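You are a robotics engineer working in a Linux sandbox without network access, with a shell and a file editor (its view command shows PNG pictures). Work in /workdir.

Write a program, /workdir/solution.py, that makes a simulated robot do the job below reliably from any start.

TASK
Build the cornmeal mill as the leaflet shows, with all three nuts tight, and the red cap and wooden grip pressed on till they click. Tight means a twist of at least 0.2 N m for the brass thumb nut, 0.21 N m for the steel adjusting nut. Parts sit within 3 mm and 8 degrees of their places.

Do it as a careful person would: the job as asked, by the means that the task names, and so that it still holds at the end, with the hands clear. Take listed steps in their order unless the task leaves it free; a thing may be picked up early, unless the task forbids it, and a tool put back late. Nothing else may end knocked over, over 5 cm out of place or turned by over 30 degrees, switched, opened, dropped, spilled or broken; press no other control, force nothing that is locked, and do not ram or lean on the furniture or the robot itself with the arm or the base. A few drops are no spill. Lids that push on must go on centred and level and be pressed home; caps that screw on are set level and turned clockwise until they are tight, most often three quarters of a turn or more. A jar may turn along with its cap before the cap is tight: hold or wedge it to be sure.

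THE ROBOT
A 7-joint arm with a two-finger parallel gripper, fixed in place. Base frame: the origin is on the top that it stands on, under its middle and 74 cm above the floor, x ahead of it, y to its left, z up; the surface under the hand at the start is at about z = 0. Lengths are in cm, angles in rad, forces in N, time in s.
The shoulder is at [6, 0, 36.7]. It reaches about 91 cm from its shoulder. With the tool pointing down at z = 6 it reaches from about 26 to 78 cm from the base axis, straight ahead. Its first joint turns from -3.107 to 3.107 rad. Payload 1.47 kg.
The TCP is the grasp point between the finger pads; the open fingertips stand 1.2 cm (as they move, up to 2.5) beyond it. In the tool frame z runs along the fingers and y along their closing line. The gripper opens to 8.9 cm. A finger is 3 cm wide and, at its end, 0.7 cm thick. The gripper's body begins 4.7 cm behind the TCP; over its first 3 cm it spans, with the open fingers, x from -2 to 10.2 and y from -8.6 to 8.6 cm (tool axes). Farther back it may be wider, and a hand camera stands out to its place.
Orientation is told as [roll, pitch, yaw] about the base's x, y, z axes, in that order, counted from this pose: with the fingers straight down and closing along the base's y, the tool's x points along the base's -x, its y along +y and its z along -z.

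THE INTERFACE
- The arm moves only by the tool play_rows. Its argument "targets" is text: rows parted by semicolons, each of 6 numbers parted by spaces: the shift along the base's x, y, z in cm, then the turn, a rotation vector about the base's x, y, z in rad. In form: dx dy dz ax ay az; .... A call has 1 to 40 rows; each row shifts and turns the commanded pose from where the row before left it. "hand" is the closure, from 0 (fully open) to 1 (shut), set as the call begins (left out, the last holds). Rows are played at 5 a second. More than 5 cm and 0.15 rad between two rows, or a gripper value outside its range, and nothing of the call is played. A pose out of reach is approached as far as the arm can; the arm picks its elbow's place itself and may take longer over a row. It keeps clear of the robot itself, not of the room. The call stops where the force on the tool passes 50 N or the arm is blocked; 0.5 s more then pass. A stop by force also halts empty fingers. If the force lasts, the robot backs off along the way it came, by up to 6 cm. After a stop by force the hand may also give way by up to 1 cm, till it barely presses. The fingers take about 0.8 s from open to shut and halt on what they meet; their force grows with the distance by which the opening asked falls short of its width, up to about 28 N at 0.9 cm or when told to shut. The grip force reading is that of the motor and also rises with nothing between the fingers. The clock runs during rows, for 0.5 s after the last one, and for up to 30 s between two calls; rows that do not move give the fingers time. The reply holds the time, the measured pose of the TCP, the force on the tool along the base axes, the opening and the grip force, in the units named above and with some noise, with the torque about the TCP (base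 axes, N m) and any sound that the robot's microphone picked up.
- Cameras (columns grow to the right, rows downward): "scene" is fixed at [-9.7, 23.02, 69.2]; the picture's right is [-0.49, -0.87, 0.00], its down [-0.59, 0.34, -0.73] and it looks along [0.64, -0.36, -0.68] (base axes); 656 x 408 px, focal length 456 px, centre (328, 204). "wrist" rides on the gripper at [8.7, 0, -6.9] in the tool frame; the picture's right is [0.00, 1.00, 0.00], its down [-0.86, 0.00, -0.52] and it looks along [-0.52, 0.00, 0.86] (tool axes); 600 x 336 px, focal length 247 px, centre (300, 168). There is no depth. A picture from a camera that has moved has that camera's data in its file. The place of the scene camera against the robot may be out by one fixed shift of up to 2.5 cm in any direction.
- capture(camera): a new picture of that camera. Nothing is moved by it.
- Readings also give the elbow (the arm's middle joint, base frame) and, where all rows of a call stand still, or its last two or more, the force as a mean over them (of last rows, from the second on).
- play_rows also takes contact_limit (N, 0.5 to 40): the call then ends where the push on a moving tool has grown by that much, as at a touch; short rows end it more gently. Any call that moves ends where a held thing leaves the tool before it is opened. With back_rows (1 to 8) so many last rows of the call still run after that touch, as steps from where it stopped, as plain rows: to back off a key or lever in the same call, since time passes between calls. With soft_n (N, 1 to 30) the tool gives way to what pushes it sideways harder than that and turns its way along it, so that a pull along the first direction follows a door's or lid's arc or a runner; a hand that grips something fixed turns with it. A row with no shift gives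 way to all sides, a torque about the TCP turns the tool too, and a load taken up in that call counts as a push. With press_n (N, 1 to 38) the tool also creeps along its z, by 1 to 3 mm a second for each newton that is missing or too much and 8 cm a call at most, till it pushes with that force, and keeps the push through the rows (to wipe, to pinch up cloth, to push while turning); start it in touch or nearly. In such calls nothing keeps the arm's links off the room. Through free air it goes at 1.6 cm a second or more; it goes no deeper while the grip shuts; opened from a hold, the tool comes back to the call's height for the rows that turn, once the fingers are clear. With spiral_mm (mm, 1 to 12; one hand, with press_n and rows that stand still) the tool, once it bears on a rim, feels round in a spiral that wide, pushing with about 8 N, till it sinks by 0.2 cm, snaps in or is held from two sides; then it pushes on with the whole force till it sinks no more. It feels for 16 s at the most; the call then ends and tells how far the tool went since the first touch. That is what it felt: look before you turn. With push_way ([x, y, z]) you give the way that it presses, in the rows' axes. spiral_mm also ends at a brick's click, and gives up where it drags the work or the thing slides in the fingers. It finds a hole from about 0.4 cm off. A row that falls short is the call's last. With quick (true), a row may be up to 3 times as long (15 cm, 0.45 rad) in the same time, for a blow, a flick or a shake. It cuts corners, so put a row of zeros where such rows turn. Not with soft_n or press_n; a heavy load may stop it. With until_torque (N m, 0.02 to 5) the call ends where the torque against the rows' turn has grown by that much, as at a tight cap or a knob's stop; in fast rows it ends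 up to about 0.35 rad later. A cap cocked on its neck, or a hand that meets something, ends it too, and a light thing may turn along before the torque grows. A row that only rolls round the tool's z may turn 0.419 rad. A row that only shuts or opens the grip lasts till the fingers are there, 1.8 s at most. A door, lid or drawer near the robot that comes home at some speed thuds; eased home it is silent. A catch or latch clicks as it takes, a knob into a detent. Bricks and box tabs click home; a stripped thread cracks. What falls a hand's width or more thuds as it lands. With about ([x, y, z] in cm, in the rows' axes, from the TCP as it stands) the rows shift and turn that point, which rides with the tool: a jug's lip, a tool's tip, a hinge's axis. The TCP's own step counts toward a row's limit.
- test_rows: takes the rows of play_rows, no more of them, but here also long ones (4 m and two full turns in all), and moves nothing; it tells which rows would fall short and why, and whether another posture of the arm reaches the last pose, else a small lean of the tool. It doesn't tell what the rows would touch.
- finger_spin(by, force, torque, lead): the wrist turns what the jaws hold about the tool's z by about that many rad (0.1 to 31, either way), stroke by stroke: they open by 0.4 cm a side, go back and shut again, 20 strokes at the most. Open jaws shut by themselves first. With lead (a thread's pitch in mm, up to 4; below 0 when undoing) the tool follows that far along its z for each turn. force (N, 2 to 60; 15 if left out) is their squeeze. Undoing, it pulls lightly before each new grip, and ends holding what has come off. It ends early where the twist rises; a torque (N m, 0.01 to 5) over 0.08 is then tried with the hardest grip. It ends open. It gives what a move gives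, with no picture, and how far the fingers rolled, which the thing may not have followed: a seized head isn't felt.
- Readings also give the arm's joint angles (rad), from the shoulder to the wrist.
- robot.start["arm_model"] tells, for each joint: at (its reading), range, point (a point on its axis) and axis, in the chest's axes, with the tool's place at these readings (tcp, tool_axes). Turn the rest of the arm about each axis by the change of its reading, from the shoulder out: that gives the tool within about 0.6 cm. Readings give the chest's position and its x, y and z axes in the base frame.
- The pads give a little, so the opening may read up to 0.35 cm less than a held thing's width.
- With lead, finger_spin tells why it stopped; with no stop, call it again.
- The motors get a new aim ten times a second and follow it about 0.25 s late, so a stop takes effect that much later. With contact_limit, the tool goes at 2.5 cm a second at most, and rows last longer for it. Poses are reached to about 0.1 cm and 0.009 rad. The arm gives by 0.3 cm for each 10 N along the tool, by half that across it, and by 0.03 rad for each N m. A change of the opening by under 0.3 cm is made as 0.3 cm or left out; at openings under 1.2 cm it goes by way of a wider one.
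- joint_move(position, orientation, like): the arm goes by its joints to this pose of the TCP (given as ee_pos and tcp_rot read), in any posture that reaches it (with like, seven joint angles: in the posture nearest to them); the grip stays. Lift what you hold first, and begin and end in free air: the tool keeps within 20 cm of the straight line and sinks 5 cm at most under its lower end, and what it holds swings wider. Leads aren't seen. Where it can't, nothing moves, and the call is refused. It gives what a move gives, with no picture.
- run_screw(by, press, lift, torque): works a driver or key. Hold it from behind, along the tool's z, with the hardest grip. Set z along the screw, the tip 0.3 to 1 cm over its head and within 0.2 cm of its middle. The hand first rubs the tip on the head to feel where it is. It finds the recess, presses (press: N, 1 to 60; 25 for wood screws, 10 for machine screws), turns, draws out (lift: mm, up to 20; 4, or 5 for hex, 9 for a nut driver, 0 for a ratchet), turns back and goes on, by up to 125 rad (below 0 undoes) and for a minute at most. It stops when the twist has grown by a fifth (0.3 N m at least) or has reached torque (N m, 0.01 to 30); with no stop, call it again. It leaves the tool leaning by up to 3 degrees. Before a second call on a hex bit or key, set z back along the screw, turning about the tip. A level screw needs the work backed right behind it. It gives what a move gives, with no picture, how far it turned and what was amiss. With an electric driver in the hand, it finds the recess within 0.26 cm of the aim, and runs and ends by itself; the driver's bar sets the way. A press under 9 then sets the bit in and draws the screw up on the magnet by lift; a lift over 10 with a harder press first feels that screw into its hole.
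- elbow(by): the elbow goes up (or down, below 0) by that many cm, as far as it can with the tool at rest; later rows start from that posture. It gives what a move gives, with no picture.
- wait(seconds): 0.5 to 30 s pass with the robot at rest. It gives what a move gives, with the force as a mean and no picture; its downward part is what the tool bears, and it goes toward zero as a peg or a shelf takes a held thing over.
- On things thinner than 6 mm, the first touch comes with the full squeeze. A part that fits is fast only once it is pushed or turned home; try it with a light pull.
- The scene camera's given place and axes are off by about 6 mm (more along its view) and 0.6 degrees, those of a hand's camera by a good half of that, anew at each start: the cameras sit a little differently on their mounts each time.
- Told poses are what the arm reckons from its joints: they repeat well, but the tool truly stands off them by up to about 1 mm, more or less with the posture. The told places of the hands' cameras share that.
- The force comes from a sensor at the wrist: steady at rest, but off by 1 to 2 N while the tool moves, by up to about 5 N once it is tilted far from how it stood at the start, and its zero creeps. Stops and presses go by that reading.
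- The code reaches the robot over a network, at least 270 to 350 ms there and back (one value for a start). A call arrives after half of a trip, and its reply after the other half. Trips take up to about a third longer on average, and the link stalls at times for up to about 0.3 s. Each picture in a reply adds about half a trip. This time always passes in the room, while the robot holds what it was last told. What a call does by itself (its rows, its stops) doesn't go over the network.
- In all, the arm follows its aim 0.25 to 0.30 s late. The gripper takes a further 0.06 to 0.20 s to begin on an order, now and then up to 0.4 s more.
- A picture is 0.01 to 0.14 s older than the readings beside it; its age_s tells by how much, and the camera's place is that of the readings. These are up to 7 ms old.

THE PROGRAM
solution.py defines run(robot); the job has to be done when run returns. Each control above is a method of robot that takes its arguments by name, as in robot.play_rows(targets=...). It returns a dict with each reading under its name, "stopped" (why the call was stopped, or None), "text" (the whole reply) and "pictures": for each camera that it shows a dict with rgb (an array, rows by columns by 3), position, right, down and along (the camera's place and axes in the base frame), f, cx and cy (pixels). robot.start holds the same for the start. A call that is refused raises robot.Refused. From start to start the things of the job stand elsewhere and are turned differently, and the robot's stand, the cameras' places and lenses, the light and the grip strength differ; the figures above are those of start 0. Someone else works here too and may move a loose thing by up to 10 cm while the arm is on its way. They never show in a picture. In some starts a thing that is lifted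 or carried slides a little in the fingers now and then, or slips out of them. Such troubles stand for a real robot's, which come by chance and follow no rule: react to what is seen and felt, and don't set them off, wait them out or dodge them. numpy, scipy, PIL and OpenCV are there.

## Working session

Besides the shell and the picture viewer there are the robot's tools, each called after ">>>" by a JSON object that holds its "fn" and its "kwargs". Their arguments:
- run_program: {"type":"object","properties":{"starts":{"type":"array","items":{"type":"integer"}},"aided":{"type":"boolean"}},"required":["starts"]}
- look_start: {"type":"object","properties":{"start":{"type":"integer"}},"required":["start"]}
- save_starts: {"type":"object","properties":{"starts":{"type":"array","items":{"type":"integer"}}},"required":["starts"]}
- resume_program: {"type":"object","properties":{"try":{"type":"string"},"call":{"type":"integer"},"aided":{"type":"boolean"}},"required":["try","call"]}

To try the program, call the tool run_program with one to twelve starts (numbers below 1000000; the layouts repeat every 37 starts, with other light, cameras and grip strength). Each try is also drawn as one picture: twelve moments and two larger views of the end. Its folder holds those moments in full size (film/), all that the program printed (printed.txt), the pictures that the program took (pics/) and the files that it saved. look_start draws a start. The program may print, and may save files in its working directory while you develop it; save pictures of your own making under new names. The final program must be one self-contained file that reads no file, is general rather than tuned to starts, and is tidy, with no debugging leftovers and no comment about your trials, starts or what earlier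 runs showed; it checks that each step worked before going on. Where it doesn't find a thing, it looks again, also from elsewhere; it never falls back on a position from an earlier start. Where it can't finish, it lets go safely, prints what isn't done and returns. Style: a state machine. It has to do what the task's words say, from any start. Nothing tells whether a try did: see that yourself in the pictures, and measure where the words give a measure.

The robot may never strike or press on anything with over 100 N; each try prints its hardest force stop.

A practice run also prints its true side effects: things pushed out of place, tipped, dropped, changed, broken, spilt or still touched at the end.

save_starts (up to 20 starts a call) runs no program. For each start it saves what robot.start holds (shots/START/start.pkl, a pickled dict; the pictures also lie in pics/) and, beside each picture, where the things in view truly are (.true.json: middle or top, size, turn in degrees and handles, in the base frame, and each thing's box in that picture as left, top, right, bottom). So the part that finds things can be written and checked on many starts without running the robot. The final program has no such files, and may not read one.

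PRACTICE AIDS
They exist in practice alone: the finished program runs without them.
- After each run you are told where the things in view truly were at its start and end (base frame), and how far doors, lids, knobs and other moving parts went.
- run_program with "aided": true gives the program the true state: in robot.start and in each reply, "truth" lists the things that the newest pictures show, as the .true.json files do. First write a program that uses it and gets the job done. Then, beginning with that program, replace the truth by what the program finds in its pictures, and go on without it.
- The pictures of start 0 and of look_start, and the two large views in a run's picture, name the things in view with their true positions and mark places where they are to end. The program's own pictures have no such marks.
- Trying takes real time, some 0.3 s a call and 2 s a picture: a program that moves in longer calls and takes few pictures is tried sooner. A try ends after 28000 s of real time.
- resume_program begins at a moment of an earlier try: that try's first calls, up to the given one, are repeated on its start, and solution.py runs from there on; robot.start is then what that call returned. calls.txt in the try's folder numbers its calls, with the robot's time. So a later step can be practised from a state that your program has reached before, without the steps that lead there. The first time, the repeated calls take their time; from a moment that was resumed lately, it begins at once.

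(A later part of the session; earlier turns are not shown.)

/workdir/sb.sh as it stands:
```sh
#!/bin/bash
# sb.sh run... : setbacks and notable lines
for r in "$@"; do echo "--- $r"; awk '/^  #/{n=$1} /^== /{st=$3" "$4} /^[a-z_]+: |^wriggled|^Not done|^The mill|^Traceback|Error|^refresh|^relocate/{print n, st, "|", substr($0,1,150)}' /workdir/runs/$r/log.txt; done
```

```bash
cd /workdir && cat src/a_head.py src/g_plan.py
```

```text
"""Builds the cornmeal mill of the leaflet. Lengths are in cm, angles in rad, forces in N."""
import contextlib
import functools
import itertools
import math

import cv2
import numpy as np
from scipy.spatial import ConvexHull
from scipy.spatial.transform import Rotation

PI = math.pi
UP = np.array([0.0, 0.0, 1.0])


# ---------------------------------------------------------------- poses (4 x 4 matrices)

def rot(vector):
    return cv2.Rodrigues(np.asarray(vector, float))[0]


def rotvec(matrix):
    return Rotation.from_matrix(matrix).as_rotvec()


def pose(position=(0, 0, 0), axes=None):
    result = np.eye(4)
    result[:3, 3] = position
    if axes is not None:
        result[:3, :3] = axes
    return result


def upright(x=0.0, y=0.0, z=0.0, yaw=0.0):
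    return pose((x, y, z), rot((0, 0, yaw)))


def shifted(frame, shift):
    return pose(frame[:3, 3] + shift, frame[:3, :3])


def nudged(frame, change):
    """The frame shifted by change[:3] and turned about its origin by change[3:6], both in the outer axes."""
    return pose(frame[:3, 3] + change[:3], rot(change[3:6]) @ frame[:3, :3])


def change_to(frame, target):
    return np.r_[target[:3, 3] - frame[:3, 3], rotvec(target[:3, :3] @ frame[:3, :3].T)]


def inv(frame):
    return pose(-frame[:3, :3].T @ frame[:3, 3], frame[:3, :3].T)


def apply(frame, points):
    return np.asarray(points, float) @ frame[:3, :3].T + frame[:3, 3]


def yaw_of(frame):
    return math.atan2(frame[1, 0], frame[0, 0])


def lean_of(frame):
    return math.acos(min(1.0, max(-1.0, frame[2, 2])))


def is_lying(frame):
    return lean_of(frame) > 1


def wrap(angle, period=2 * PI):
    return (angle + period / 2) % period - period / 2


def norm(vector):
    return float(np.linalg.norm(vector))


# ---------------------------------------------------------------- how things are held

TURNS = 24
SHUNNED = 5.0


class Grasp:
    """The tool's pose in a thing's frame, with the lowest `spot` of the thing that is between the pads. The hand
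    comes and goes along `way`; `loose` is the opening for that."""

    def __init__(self, frame, spot, width, cost, way=UP, slack=1.4):
        self.frame, self.spot, self.width, self.cost, self.way = frame, spot, width, cost, way
        self.loose = round(min(WIDEST, width + slack), 1)


def side_grasps(width, low, tilts, loss=0.4, at=(0, 0), turns=range(TURNS), most=PAD_HALF, slack=1.4, cost=0.0):
    """Rings of grasps on an upright wall, one ring for each tilt, the best first. The pads reach down to the
    height `low`; tilted, they hold nearer to their lowest corner, so as to lose at most `loss` of the wall."""
    rings = []
    for rank, tilt in enumerate(tilts):
        inset = min(most, loss / max(abs(math.sin(tilt)), 1e-6))
        touch = np.array([(inset - PAD_HALF) * math.copysign(1, tilt), 0, fingertip(width)])
        spot = np.array([*at, low + inset * abs(math.sin(tilt))])
        axes = {turn: hand_axes(2 * PI * turn / TURNS, tilt) for turn in turns}
        rings.append({turn: Grasp(pose(spot - each @ touch, each), spot, width, cost + 0.25 * rank, UP, slack)
                      for turn, each in axes.items()})
    return rings


def rim_grasps():
    """Grasps on the hopper's sloping wall, with one finger inside it."""
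    slope, rings = math.atan2(4.71 - 2.14, 4.2 - 0.88), []
    for side in (-1, 1):
        axes = hand_axes(0, 0, -side * slope)
        frame = pose(np.array([0, side * 4.35, 4.2]) + axes[:, 2] * (1.6 - fingertip(0.65)), axes)
        ring = {turn: upright(yaw=2 * PI * turn / TURNS) @ frame for turn in range(TURNS)}
        rings.append({turn: Grasp(tool, apply(tool, (0, 0, fingertip(0.65) - 0.2)), 0.65, 0.0, -tool[:3, 2], 1.8)
                      for turn, tool in ring.items()})
    return rings


def lying_grasps(kind, frame, leans):
    """Grasps across a thing that lies on its side, the best first. Each of the `leans` is the hand's yaw against the
    thing's top end, and its tilt."""
    width, height = WAISTS[kind]
    spot, heading, rings = height * UP, math.atan2(frame[1, 2], frame[0, 2]), []
    for rank, (yaw, tilt) in enumerate(leans):
        axes = hand_axes(heading + yaw, tilt)
        touch = (-math.copysign(PAD_HALF, tilt) * (abs(tilt) > 0.1), 0, fingertip(width))
        tool = inv(frame) @ pose(apply(frame, spot) - min(0.6, width / 2 - 0.12) * UP - axes @ touch, axes)
        drop = max(0.0, 0.15 - apply(tool, pads(width).skin)[:, 2].min()) if leans is RIGHTING_LEANS else 0.0
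        rings.append({0: Grasp(tool, spot, width, 0.2 * rank + drop, -tool[:3, 2])})
    return rings


# the width of each thing that can fall over, at the height where it is then taken
WAISTS = {DOWEL: (1.0, 2.2), THUMB_NUT: (2.42, 1.35), GRIP: (2.94, 3.7), CAP: (1.74, 1.05)}
RIGHTING_LEANS = ((0, 0.9), (0, 1.0), (0, 1.1), (0, 0.8), (PI, -0.6))
RELAYING_LEANS = [(yaw, tilt) for tilt in (0.0, 0.3, -0.3, 0.6) for yaw in (0, PI)]
ANY_TILT = (0.0, 0.25, -0.25, 0.5, -0.45, 0.7, -0.6)
STEEP = (0.6, 0.55, 0.65, 0.5, 0.7)
GRASPS = {
    BOX: side_grasps(1.6, 0.75, ANY_TILT[:4], 1.5, (0, -6.05), (6, 18)),
    DOWEL: side_grasps(1.0, 1.15, (-0.4, -0.45), 1.0, most=2.2, slack=0.9),
    LOWER: side_grasps(5.74, 0.3, STEEP, slack=1.0),
    BEARING: side_grasps(2.12, 0.13, STEEP, 0.22),
    UPPER: side_grasps(2.28, 5.3, (0.0, 0.5, 0.6), 1.0),
    HOUSING: side_grasps(5.18, 4.3, STEEP),
    THUMB_NUT: side_grasps(2.42, 0.45, ANY_TILT[:1]),
    HOPPER: rim_grasps(),
    CRANK: (side_grasps(3.1, 0.15, (0.01, 0.25, 0.5, 0.7), 0.3, turns=(2, 22), most=0.95)
            + side_grasps(3.1, 0.15, (-0.01, -0.25, -0.45, -0.6), 0.3, turns=(10, 14), most=0.95)
            + side_grasps(1.54, 0.15, ANY_TILT, 0.3, (3.5, 0), (0, 12), cost=0.5)),
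    SPACER: side_grasps(2.9, 0.13, ANY_TILT, 0.22),
    STEEL_NUT: side_grasps(3.04, 0.3, ANY_TILT[:1]),
    GRIP: side_grasps(2.94, 2.4, ANY_TILT, 1.0),
    CAP: side_grasps(1.74, 0.35, ANY_TILT),
}
SHIFTING_GRASPS = {
    BOX: side_grasps(6.5, 1.0, ANY_TILT, 0.8, turns=(6, 18)),
    LOWER: side_grasps(5.74, 0.3, ANY_TILT),
    BEARING: side_grasps(2.12, 0.13, ANY_TILT, 0.22),
    UPPER: side_grasps(2.28, 5.3, ANY_TILT, 1.0),
    HOUSING: side_grasps(5.18, 4.3, ANY_TILT + (0.85,)),
    THUMB_NUT: side_grasps(2.42, 0.3, ANY_TILT),
    CRANK: side_grasps(0.79, 1.5, ANY_TILT, 0.6, (CRANK_PIN_X, 0)),
    STEEL_NUT: side_grasps(3.04, 0.2, ANY_TILT),
}
PIN_GRASPS = side_grasps(0.79, 1.5, ANY_TILT, 0.6, (CRANK_PIN_X, 0), (0, 1, 11, 12, 13, 23))
PRESSING_LEANS = ((0.0, 0.0), (0.12, 0.9), (0.12, 1.2), (0.18, 1.2), (0.25, 1.2), (-0.35, -1.2))
DRAGGING_LEANS = [(tilt, -math.copysign(PAD_HALF, tilt)) for tilt in (0.25, -0.25, 0.5, -0.45, 0.7, -0.6, 0.9)]


class Step:
    """One part of the leaflet: its seat on the base, and the heights of its foot at which it meets a guide on its
    way down. It may be let go `short` above its seat, and `finish` names the state that makes it fast. Where it
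    sits on a part that has play, `rider` is that part with the seat on it. What keys its turn is `key` off its axis."""

    def __init__(self, kind, seat, gates, finish="check", short=0.0, rider=None, key=None):
        self.kind, self.seat, self.gates = kind, seat, gates
        self.finish, self.short, self.rider, self.key = finish, short, rider, key

    def may_bind(self, height):
        """Whether the part's foot at that height is on its way along the spindle, with nothing to stop it there."""
        lowest = self.gates[-1] if self.key else self.seat[2, 3] + self.short + 0.15
        return (self.finish == "check" and lowest < height < SPINDLE_TOP
                and all(abs(height - gate) > 0.3 for gate in self.gates))


LOWER_TOP = DECK + 1.77
UPPER_FOOT = 8.1
UPPER_TOP, SHOULDER, HOUSING_TOP = UPPER_FOOT + 8.62, UPPER_FOOT + 7.45, DECK + 5.78
DOWEL_FOOT = 4.75
LEAD, THREAD_RUN, HEX_PLAY = 0.1 / (2 * PI), 0.7, 0.06
STEPS = (
    [Step(BOX, upright(0, SLOT_MOUTH + 4.2, APRON), (), "push")]
    + [Step(DOWEL, upright(x, 0, DOWEL_FOOT), (DECK,), "press", 0.8) for x in (-DOWEL_X, DOWEL_X)]
    + [Step(LOWER, upright(0, 0, DECK), (SPINDLE_TOP, DOWEL_FOOT + 3), short=0.4, key=DOWEL_X),
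       Step(BEARING, upright(0, 0, LOWER_TOP), (SPINDLE_TOP,)),
       Step(UPPER, upright(0, 0, UPPER_FOOT, HEX_PLAY), (SPINDLE_TOP, LOWER_TOP + 0.88)),
       Step(HOUSING, upright(0, 0, DECK), (SPINDLE_TOP, UPPER_FOOT + 1.6, STUD_TOP), key=STUD_X)]
    + [Step(THUMB_NUT, upright(x, 0, DECK + 0.69), (STUD_TOP,), "screw") for x in (-STUD_X, STUD_X)]
    + [Step(HOPPER, upright(0, 0, 11.0), (SPINDLE_TOP, HOUSING_TOP), rider=(HOUSING, upright())),
       Step(CRANK, upright(0, 0, SHOULDER), (SPINDLE_TOP, UPPER_TOP), rider=(UPPER, upright()), key=0.9),
       Step(SPACER, upright(0, 0, UPPER_TOP + 0.08), (SPINDLE_TOP,)),
       Step(STEEL_NUT, upright(0, 0, UPPER_TOP + 0.98), (SPINDLE_TOP,), "screw"),
       Step(GRIP, upright(CRANK_PIN_X, 0, SHOULDER + 1.2), (SHOULDER + 3.5,), "press",
            rider=(CRANK, upright(CRANK_PIN_X))),
       Step(CAP, upright(0, 0, 19.5), (SPINDLE_TOP,), "press")])


def box_poses(depth):
    """The box's poses on the base as it goes in nose first, clear of a tray's rim, and is set level."""
    mouth = pose((0, SLOT_MOUTH, APRON + 0.36), rot((-0.06, 0, 0)))
    return [mouth @ upright(0, -5.3), mouth @ upright(0, 0.4), upright(0, SLOT_MOUTH - 4.15 + depth, APRON + 0.08)]


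class Plan:
    """A grasp, and the poses through which the held thing goes to where it is let go. If that is not its seat,
    `then` names the state that follows. A nut can be turned clockwise by `stroke` from there."""

    def __init__(self, grasp, poses, then=None, stroke=0.0):
        self.grasp, self.poses, self.then, self.stroke = grasp, poses, then, stroke


class Planner:
    """Chooses grasps that the arm reaches, clear of everything, both where a thing is and where it goes."""

    def __init__(self, pilot):
        self.pilot, self.world, self.kinematics = pilot, pilot.world, pilot.kinematics
        self.shunned = []

    def strain(self, tool, openings, obstacles, rise=6.0, way=UP):
        """How awkward a pose of the tool is, and the rise from it along `way`; infinite if it can't be taken. Poses
        much like one that has failed count as very awkward."""
        joints = self.kinematics.solve(tool, wrist=HANDY_WRIST)
        if joints is None or self.kinematics.solve(shifted(tool, rise * way), joints) is None:
            return math.inf
        room = min(1.0, self.pilot.arm_room(joints, obstacles) - 0.5)
        for opening in openings:
            if room > 0.2:
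                room = self.pilot.room([(hand(opening), tool), (pads(opening), shifted(tool, way))], obstacles, room)
        if room > 0.2:
            walls = [(shape, frame) for shape, frame in obstacles if frame[2, 3] < 3 and shape is not BASE.shape]
            room = self.pilot.room([(pads(max(openings)), tool)], walls, room, table=False)
        if room > 0.2:
            risen = [(part(max(openings)), shifted(tool, up * way)) for part in (pads, hand) for up in (2, 4, 6)]
            room = self.pilot.room(risen, [(STAND, np.eye(4))], room, table=False)
        if room <= 0.2:
            return math.inf
        failures = sum(norm(change_to(tool, other) * (0.1, 0.1, 0.1, 1, 1, 1)) < 0.45 for other in self.shunned)
        return (1.5 * (1 - room) + 0.4 * max(0, abs(joints[6]) - 1.8) + max(0, 0.8 - joints[3]) + SHUNNED * failures
                + max(0, joints[3] - 2.8) + max(0, abs(joints[4]) - 1.0) + max(0, 0.3 - joints[5]))

    def pick_strain(self, kind, frame, grasp, but):
        own = [] if kind is HOPPER else [(kind.shape, frame)]
        return self.strain(frame @ grasp.frame, (grasp.loose,), self.pilot.obstacles(but) + own)

    def put_strain(self, kind, poses, grasp, but):
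        obstacles, total = self.pilot.obstacles(but), 0.0
        for frame in poses[::-1]:
            openings = (round(grasp.width, 1), grasp.loose) if frame is poses[-1] else (round(grasp.width, 1),)
            total = max(total, self.strain(frame @ grasp.frame, openings, obstacles, 3.0))
            if total == math.inf:
                break
        return total

    def best(self, kind, frame, rings, poses, period, but, but_at_goal=None):
        """The cheapest grasp that takes a thing from `frame` through the poses, which may be turned by any multiple
        of `period`. Returns the cost and the plan."""
        def wrist(tool):
            return abs(wrap(bearing(tool[:3, 3]) - math.atan2(-tool[0, 1], tool[1, 1]) - PI))

        def turned(change):
            return [each @ upright(yaw=2 * PI * change / TURNS) for each in poses]

        stride, options, known = max(1, round(period * TURNS / (2 * PI))), [], {}
        for number, ring in enumerate(rings):
            for turn, grasp in ring.items():
                for change in range(0, TURNS, stride):
                    twists = wrist(frame @ grasp.frame), wrist(turned(change)[-1] @ grasp.frame)
                    options.append((grasp.cost + 0.05 * sum(twists), number, turn, change))
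        least, plan = math.inf, None
        for cost, number, turn, change in sorted(options):
            if cost >= least - 0.1:
                break
            grasp, start, goal = rings[number][turn], ("pick", number, turn), ("put", number, (turn + change) % TURNS)
            if start not in known:
                known[start] = self.pick_strain(kind, frame, grasp, but)
            if cost + known[start] < least and goal not in known:
                known[goal] = self.put_strain(kind, turned(change), grasp, but_at_goal or but)
            if cost + known[start] + known.get(goal, math.inf) < least:
                least, plan = cost + known[start] + known[goal], Plan(grasp, turned(change))
        return least, plan

    def to_seat(self, thing, frame, step):
        """The plan that takes a thing from `frame` to the step's seat, or None."""
        base = self.world.first(BASE).frame
        if is_lying(frame):
            return None
        if step.kind is BOX:
            routes = [[base @ each for each in box_poses(depth)] for depth in (6.5, 5.6, 4.7)]
            routes = [poses for poses in routes if self.box_fits(thing, poses)]
        else:
            heights = step.gates[0] + 0.5 - step.seat[2, 3], step.short
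            routes = [[shifted(base @ step.seat, height * UP) for height in heights]]
        if step.finish == "screw":
            return self.to_thread(thing, frame, routes[0])
        plans = (self.best(step.kind, frame, GRASPS[step.kind], poses, step.kind.period, (thing,))[1]
                 for poses in routes)
        return next(filter(None, plans), None)

    def to_thread(self, nut, frame, poses):
        """The plan that sets a nut on its thread where the hand has the longest clockwise stroke before it."""
        ring, obstacles = GRASPS[nut.kind][0], self.pilot.obstacles((nut,))
        free = [all(self.strain(each @ grasp.frame, (grasp.loose,), obstacles, 3.0) < SHUNNED for each in poses)
                for grasp in ring.values()]
        lengths = [next((n for n in range(13) if not free[(turn - n) % TURNS]), 13) for turn in ring]
        strains = [self.pick_strain(nut.kind, frame, grasp, (nut,)) for grasp in ring.values()]
        start, turn = int(np.argmax(lengths)), int(np.argmin(strains))
        if lengths[start] < 3 or strains[turn] == math.inf:
            return None
        turned = upright(yaw=2 * PI * (start - turn) / TURNS)
        return Plan(ring[turn], [each @ turned for each in poses], stroke=2 * PI * (lengths[start] - 1) / TURNS)

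    def presser(self, thing, tops, leans):
        """The handiest pose of the shut fingers on the first of the points `tops` that they can also take on the
        others, or None. Each of the `leans` is a tilt and the place on the fingertips that bears."""
        obstacles, heading = self.pilot.obstacles((thing,)), yaw_of(self.world.first(BASE).frame)
        least, chosen = math.inf, None
        for tilt, offset in leans:
            for turn in range(TURNS):
                if 2 * abs(tilt) < least:
                    axes = hand_axes(heading + 2 * PI * turn / TURNS, tilt)
                    tools = [pose(top - axes @ (offset, 0, fingertip(0)), axes) for top in tops]
                    cost = 2 * abs(tilt) + max(self.strain(tool, (0.0,), obstacles, 3.0, -axes[:, 2]) for tool in tools)
                    if cost < least:
                        least, chosen = cost, tools[0]
        return chosen

    def box_fits(self, box, poses):
        others = self.pilot.obstacles((box, self.world.first(BASE)))
        return all(self.pilot.room([(BOX.shape, frame)], others, table=False) > 0.05 for frame in poses)

    def free_spots(self, thing):
        """Poses on the trays, some way apart, where a thing has room; the roomiest and handiest first."""
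        others, kind, spots, chosen = self.pilot.obstacles((thing,)), thing.kind, [], []
        for tray_ in self.world.all(*TRAYS):
            turns = np.arange(0, kind.period, PI / 4) + yaw_of(tray_.frame)
            for x, y in itertools.product(range(-10, 11, 2), range(-12, 13, 2)):
                for yaw in turns if kind.period > 1.1 else [yaw_of(thing.frame)]:
                    middle = apply(tray_.frame, (x, y, TRAY_FLOOR))
                    frame = upright(*middle, yaw) @ upright(*-kind.shape.middle[:2])
                    room = self.pilot.room([(kind.shape, frame)], others, 4.0, table=False)
                    if room > 0.7:
                        spots.append((abs(norm(middle - ARM_AXIS) - 48) / 10 - room / 2, len(spots), frame))
        for _, _, frame in sorted(spots):
            if len(chosen) < 60 and all(norm(change_to(frame, other) * (1, 1, 1, 9, 9, 9)) > 3.5 for other in chosen):
                chosen.append(frame)
        return chosen

    def takeable(self, thing, frame):
        """The rings of those grasps by which a thing can be taken from `frame` to be stood elsewhere."""
        kind = thing.kind
        rings = (lying_grasps(kind, frame, RIGHTING_LEANS) if is_lying(frame)
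                 else SHIFTING_GRASPS.get(kind, []) + GRASPS[kind])
        rings = [{turn: grasp for turn, grasp in ring.items()
                  if self.pick_strain(kind, frame, grasp, (thing,)) < math.inf} for ring in rings]
        return [ring for ring in rings if ring]

    def parking(self, thing, step):
        """The plan that stands a thing where it can be taken to its seat from, or None."""
        rings = self.takeable(thing, thing.frame)
        for spot in self.free_spots(thing) if rings else []:
            plan = self.best(thing.kind, thing.frame, rings, [spot], thing.kind.period, (thing,))[1]
            if plan and self.to_seat(thing, plan.poses[-1], step):
                return Plan(plan.grasp, plan.poses, "choose")
        return None

    def relaying(self, thing):
        """The plan that lays a fallen thing down where it can be stood up from, or None."""
        kind, others = thing.kind, self.pilot.obstacles((thing,))
        for spot in self.free_spots(thing) if is_lying(thing.frame) else []:
            frame = upright(*spot[:3, 3], bearing(spot[:3, 3]) + PI) @ FALLEN[kind].rest
            if self.pilot.room([(kind.shape, frame)], others, table=False) > 0.7 and self.takeable(thing, frame):
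                rings = lying_grasps(kind, thing.frame, RELAYING_LEANS)
                plan = self.best(kind, thing.frame, rings, [frame], 2 * PI, (thing,))[1]
                if plan:
                    return Plan(plan.grasp, plan.poses, "choose")
        return None

    def dragging(self, thing):
        """A pose of the shut fingers on a low thing, and the way by which they can drag it into the open; or None."""
        others, shape, ways = self.pilot.obstacles((thing,)), thing.kind.shape, []
        for distance, turn in itertools.product((3.0, 6.0), range(0, TURNS, 2)):
            way = rot((0, 0, 2 * PI * turn / TURNS))[:, 0] * distance
            rooms = [self.pilot.room([(shape, shifted(thing.frame, share * way))], others, table=False)
                     for share in np.linspace(0, 1, 7)]
            if min(rooms) > min(0.3, rooms[0] - 0.05) and rooms[-1] > 0.7:
                ways.append((0.1 * distance - rooms[-1], len(ways), way))
        for _, _, way in sorted(ways) if thing.kind.probes[0, 2] < 2 and not is_lying(thing.frame) else []:
            top = apply(thing.frame, (0, 0, thing.kind.probes[0, 2])) + 0.5 * way / norm(way)
            tool = self.presser(thing, (top, top + way), DRAGGING_LEANS)
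            if tool is not None and self.takeable(thing, shifted(thing.frame, way)):
                return tool, way
        return None
```

```bash
cd /workdir && cat src/e_world.py src/h_scout.py; ./sb.sh 050_start38 | head -40
```

```text
# ---------------------------------------------------------------- what stands where

DEBUG = []  #D
SURE, QUITE_SURE = 0.3, 0.45
TRAYS = (GREY_TRAY, YELLOW_TRAY)
PARTS = [BOX, LOWER, BEARING, UPPER, HOUSING, THUMB_NUT, THUMB_NUT, HOPPER, CRANK, SPACER, STEEL_NUT, GRIP, CAP]


def gap(shape, frame, other, other_frame, cap=3.0):
    """About how far two shapes are apart, up to `cap`."""
    relative = inv(other_frame) @ frame
    apart = norm(apply(relative, shape.middle) - other.middle) - shape.radius - other.radius
    if apart > cap:
        return cap
    near = other.distance(apply(relative, shape.skin), cap)
    return near if near < -0.3 else min(near, shape.distance(apply(inv(relative), other.skin), cap))


class World:
    """The things found so far, and the `mirages`: kinds and places that were seen, but where nothing was felt."""

    def __init__(self):
        self.things, self.mirages = [], []

    def all(self, *kinds):
        return [thing for thing in self.things if thing.kind in kinds]

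    def first(self, kind):
        return next(iter(self.all(kind)), None)

    def loose(self, *kinds):
        return [thing for thing in self.all(*kinds) if not thing.fitted]

    def screens(self, *but):
        """The things that can hide others."""
        return [thing for thing in self.things if thing not in but and thing.kind not in TRAYS]

    def floor(self, points):
        """The height of the table, of a tray's floor or of the base's deck under the points."""
        heights = np.zeros(len(points))
        for thing in self.all(*TRAYS) + self.all(BASE):
            local = apply(inv(thing.frame), points)[:, :2]
            heights[np.all(np.abs(local) < thing.kind.shape.high[:2], axis=1)] = (
                DECK if thing.kind is BASE else TRAY_FLOOR)
        return heights

    def places(self, grid, near=None, within=None, deck=False):
        """A grid of places where things can stand: round a point, or all over the arm's reach."""
        centre, radius = (ARM_AXIS, 94.0) if near is None else (near, within)
        steps = np.arange(-radius, radius + 1e-6, grid)
        points = np.stack(np.meshgrid(centre[0] + steps, centre[1] + steps, [0.0]), -1).reshape(-1, 3)
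        points = points[(np.linalg.norm(points[:, :2] - centre[:2], axis=1) <= radius) & (points[:, 0] > 0)]
        for thing in self.all(LEAFLET) if deck else self.all(BASE, LEAFLET):
            local, shape = apply(inv(thing.frame), points)[:, :2], thing.kind.shape
            points = points[np.any((local < shape.low[:2]) | (local > shape.high[:2]), axis=1)]
        points[:, 2] = self.floor(points)
        return points

    def rate(self, kind, guess, views, but=()):
        """Fits a thing near a guess. Returns how sure that is (up to 1) and its pose."""
        screens = self.screens(*but)
        views = best_views(kind, guess, views, screens, 5)
        if not views:
            return 0.0, guess
        widest = min(9.0, max(4.0, 2 * kind.grid * views[0].scale(guess[:3, 3])))
        radii = np.geomspace(widest, 1.5, 4 + (widest > 5)).round(1)
        frame, agreed, share = locate(kind, guess, views, screens, shift=2 * kind.grid, turn=0.2, radii=radii)
        if is_lying(guess) and len(views) > 1:
            propped = locate(kind, frame, views, screens, rise=0.3, lean=0.15)
            if propped[1] > agreed + 0.1 and apply(propped[0] - frame, kind.shape.middle)[2] > 0:
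                frame, agreed, share = propped
        colour = 1.0 if kind is DOWEL and is_lying(guess) else colour_share(kind, frame, views, screens)
        return agreed * min(1.0, 0.3 + share) * (0.35 + 0.65 * colour), frame

    def search(self, kinds, views, near=None, within=None, fallen=False, least=SURE):
        """Adds those of the kinds (one entry for each thing wanted) that the views show; returns the new things.
        What may have `fallen` is also looked for on its side and on the base's deck."""
        rated = []
        for kind in dict.fromkeys(kinds):
            for look in [kind, FALLEN[kind]] if fallen and kind in FALLEN else [kind]:
                places = self.places(look.grid, near, within, fallen)
                if kind in (BASE, LEAFLET, *TRAYS):
                    places[:, 2] = 0
                rated += [(*self.rate(kind, guess, views), kind)
                          for guess in proposals(look, views, places, 3 + kinds.count(kind))]
        wanted, found = list(kinds), []
        for sureness, frame, kind in sorted(rated, key=lambda entry: -entry[0]):
            free = kind in TRAYS and all(norm(frame[:3, 3] - other.position) > 22 for other in self.all(*TRAYS))
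            free = free or kind not in TRAYS and all(
                gap(kind.shape, frame, other.kind.shape, other.frame) > -0.15 for other in self.screens())
            free = free and all(kind is not other or norm(frame[:3, 3] - place) > 1 for other, place in self.mirages)
            DEBUG.append((kind.name, round(sureness, 2), frame[:2, 3].round(1).tolist(), round(math.degrees(yaw_of(frame))), is_lying(frame), free and kind in wanted))  #D
            if sureness > (QUITE_SURE if is_lying(frame) else least) and kind in wanted and free:
                wanted.remove(kind)
                found.append(Thing(kind, frame))
                self.things.append(found[-1])
        return found


# ---------------------------------------------------------------- looking round

OVERVIEWS = ((34, 1.0, 0.1), (40, 0.65, 0.6), (40, -0.1, 0.6), (34, 0.0, 0.1))
SIDE_VIEWS = ((36, 1.7, 0.5), (36, -0.9, 0.5))
# twist, tilt and roll of the hand, the camera's distance, the base's offset in the picture, and the opening
ROUND_VIEWS = ((-2.4, 0, 0, 31, 0, 8.9), (-1.5, -0.4, 0, 30, 7, 8.9), (-0.7, 0.3, 0, 33, -9, 5.3),
               (0, 0, 0.35, 31, 0, 5.3), (0.9, 0.5, 0, 30, 0, 2.7), (2.3, -0.3, 0, 31, -6, 8.9))


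class Scout:
    """Takes the camera to where it sees things, and keeps the world up to date."""

    def __init__(self, pilot):
        self.pilot, self.arm, self.world = pilot, pilot.arm, pilot.world

    def view_from(self, radius, heading, tilt):
        """A list with the view from high over a place."""
        place = ARM_AXIS + (radius * math.cos(heading), radius * math.sin(heading), 35)
        self.pilot.travel(pose(place, hand_axes(heading + PI, tilt)))
        return [self.arm.look()]

    def view_of(self, point, distance, twist=0.0, tilts=(0.5, 0.7, 0.3, 0.9, 0.0), roll=0.0, aside=0.0, above=0.0):
        """A list with a view of the point, or an empty one if there is no room for that."""
        for extra in (0, 4, 8):
            for tilt in tilts:
                spot = self.pilot.viewpoint(point, distance + extra, twist, tilt, roll, aside, above)
                if spot:
                    self.pilot.travel(spot[0], joints=spot[1])
                    return [self.arm.look()]
        return []

    def survey(self):
        """Finds the base, calibrates the camera on it, and finds everything else."""
        arm, world = self.arm, self.world
        world.things = []
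        arm.shift(max(0.0, 35 - arm.tool[2, 3]) * UP, 4.0, hand=1.0)
        arm.unwind()
        views = [view for spot in OVERVIEWS for view in self.view_from(*spot)]
        if not world.search([BASE], views):
            views += [view for spot in SIDE_VIEWS for view in self.view_from(*spot)]
            if not world.search([BASE], views):
                raise Setback("the mill base is not in sight", "survey")
        base = world.first(BASE)
        world.search([LEAFLET], views, base.position, 40)
        around_base = []
        for twist, tilt, roll, distance, aside, opening in ROUND_VIEWS:
            arm.grip(opening)
            around_base += self.view_of(base.position + 8 * UP, distance, twist, (tilt,), roll, aside)
        frame, arm.correction, agreed = calibrate(base.frame, around_base)
        if len(around_base) < 4 or agreed < 0.55:
            raise Setback("the pictures of the mill base do not agree", "survey")
        base.frame, world.things = upright(*frame[:2, 3], 0, yaw_of(frame)), [base]
        for view in views + around_base:
            view.correct(arm.correction)
        world.search([LEAFLET], views + around_base, base.position, 40)
        world.search(list(TRAYS), views + around_base)
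        arm.grip(0)
        for thing in world.all(*TRAYS):
            views += self.view_of(thing.position, 38, 0.0, above=7) + self.view_of(thing.position, 30, 0.6, above=4)
        world.search(PARTS + [RACK], views)
        self.find_dowels(views)

    def find_dowels(self, views):
        """Adds the dowels that the views show in the rack's holes."""
        world = self.world
        for rack in world.all(RACK):
            for hole in (rack.frame @ upright(x, 0, RACK_FLOOR) for x in (-RACK_X, RACK_X)):
                known = [thing.position for thing in world.all(DOWEL)] + [place for _, place in world.mirages]
                if all(norm(hole[:3, 3] - place) > 1 for place in known) and world.rate(DOWEL, hole, views)[0] > SURE:
                    world.things.append(Thing(DOWEL, hole))

    def seek(self, kind, near=None):
        """Looks for a thing that is missing: first round the place where it was, then everywhere."""
        world, views = self.world, []
        spots = [(near, distance, twist) for distance, twist in ((24, 0.0), (27, 1.2), (30, -1.2)) if near is not None]
        spots += [(thing.position, 34, twist) for twist in (-0.7, 1.3) for thing in world.all(*TRAYS, BASE)]
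        looks = [functools.partial(self.view_of, *spot, above=5) for spot in spots]
        looks += [functools.partial(self.view_from, *spot) for spot in OVERVIEWS + SIDE_VIEWS]
        self.arm.grip(0)
        for look in looks:
            views += look()
            if len(views) > 1:
                if kind is DOWEL:
                    world.search([] if world.all(RACK) else [RACK], views[-3:])
                    self.find_dowels(views[-3:])
                if world.loose(kind) or world.search([kind], views[-3:], fallen=True, least=QUITE_SURE):
                    return True
        return bool(world.search([kind], views, fallen=True))

    def confirm(self, thing, views):
        """Brings a thing's pose up to date from the views. A thing that has gone is looked for round about in the
        last of them, and forgotten if it is not found. Tells whether it was where it was thought to be."""
        world, kind = self.world, thing.kind
        for rack in world.all(RACK) if kind is DOWEL else []:
            place = inv(rack.frame) @ thing.frame
            if abs(place[0, 3]) < 3 and abs(place[1, 3]) < 0.5 and place[2, 3] < 0.6:
                there = self.confirm(rack, views)
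                thing.frame = rack.frame @ place
                if there and world.rate(kind, thing.frame, views[-1:], (thing,))[0] > 0.15:
                    return True
                world.things.remove(thing)
                return False
        sureness, frame = world.rate(kind, thing.frame, views[-1:], (thing,))
        print('confirm', kind.name, round(sureness, 2), frame[:3, 3] - thing.position, round(wrap(yaw_of(frame) - yaw_of(thing.frame)), 3))  #D
        if sureness < QUITE_SURE:
            world.things.remove(thing)
            found = world.search([kind], views[-1:], thing.position, 14, fallen=True)
            if found and norm(found[0].position - frame[:3, 3]) > 0.5 or not found and sureness < SURE:
                return False
            world.things = [other for other in world.things if other not in found] + [thing]
        change = change_to(thing.frame, frame)
        thing.frame = frame
        if norm(change[:3]) < 0.15 and len(views) > 1:
            thing.frame = locate(kind, frame, views, world.screens(thing), 0.1, 0.05, radii=(2, 1.5))[0]
        return norm(change[:3]) < 0.6 and norm(change[3:]) < 0.15

    def refresh(self, view, near):
        """Follows up the loose things round a place that have been moved."""
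        world = self.world
        for thing in world.loose(*PARTS):
            shown = view.shows(apply(thing.frame, thing.kind.outline[0]), world.screens(thing)).mean()
            if 1 < norm(thing.position - near) < 16 and shown > 0.8 and view.scale(thing.position) > 9:
                if world.rate(thing.kind, thing.frame, [view], (thing,))[0] < 0.15:
                    print('refresh', thing.kind.name)  #D
                    world.things.remove(thing)
                    if not world.search([thing.kind], [view], thing.position, 12):
                        world.things.append(thing)

    def find_turn(self, thing):
        """Brings the turn of a thing on the spindle up to date; tells whether it was seen."""
        views, screens = [], self.world.screens(thing)
        guesses = [thing.frame @ upright(yaw=turn) for turn in np.linspace(-0.7, 0.7, 36)]
        for twist in (0.0, 1.3, -1.3):
            views += self.view_of(apply(thing.frame, thing.kind.shape.middle), 18, twist)
            fits = [locate(thing.kind, guess, views, screens, 0.05, 0.1, 0.05) for guess in guesses if views]
            frame, agreed, _ = max(fits, key=lambda found: found[1], default=(None, 0, 0))
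            print('turn', round(agreed, 2), np.degrees(yaw_of(frame)))  #D
            if agreed > 0.45:
                thing.frame = upright(*thing.position, yaw_of(frame))
                return True
        return False

    def relocate(self):
        """Finds the base anew, and takes along what is fitted to it."""
        world, base = self.world, self.world.first(BASE)
        views = [view for twist in (0.0, 1.3, -1.3) for view in self.view_of(base.position + 6 * UP, 33, twist)]
        guesses = [base.frame] + proposals(BASE, views, World().places(BASE.grid, base.position, 14), 3)
        sureness, frame = max((world.rate(BASE, guess, views, (base,)) for guess in guesses), key=lambda r: r[0])
        print('relocate', round(sureness, 2), change_to(base.frame, frame))  #D
        if sureness < SURE:
            raise Setback("the mill base is not in sight", "relocate")
        move = upright(*frame[:2, 3], 0, yaw_of(frame)) @ inv(base.frame)
        for thing in world.things:
            if thing is base or thing.fitted:
                thing.frame = move @ thing.frame


--- 050_start38
#106 dowel  | aim: the dowel has left the fingers
#195 dowel  | approach: the dowel is not where it was
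#202 dowel  | approach: the dowel is not where it was
#202 dowel  | drag: the dowel can't be reached
#222 dowel  | approach: the dowel is not where it was
#228 dowel  | approach: the dowel is not where it was
#228 dowel  | drag: the dowel can't be reached
#244 dowel  | approach: the dowel is not where it was
#251 dowel  | approach: the dowel is not where it was
#251 dowel  | drag: the dowel can't be reached
#252 dowel  | Not done: dowel, lower burr, bearing, upper burr, housing, thumb nut, thumb nut, hopper, crank, spacer, adjusting nut, wooden grip, red cap.
```

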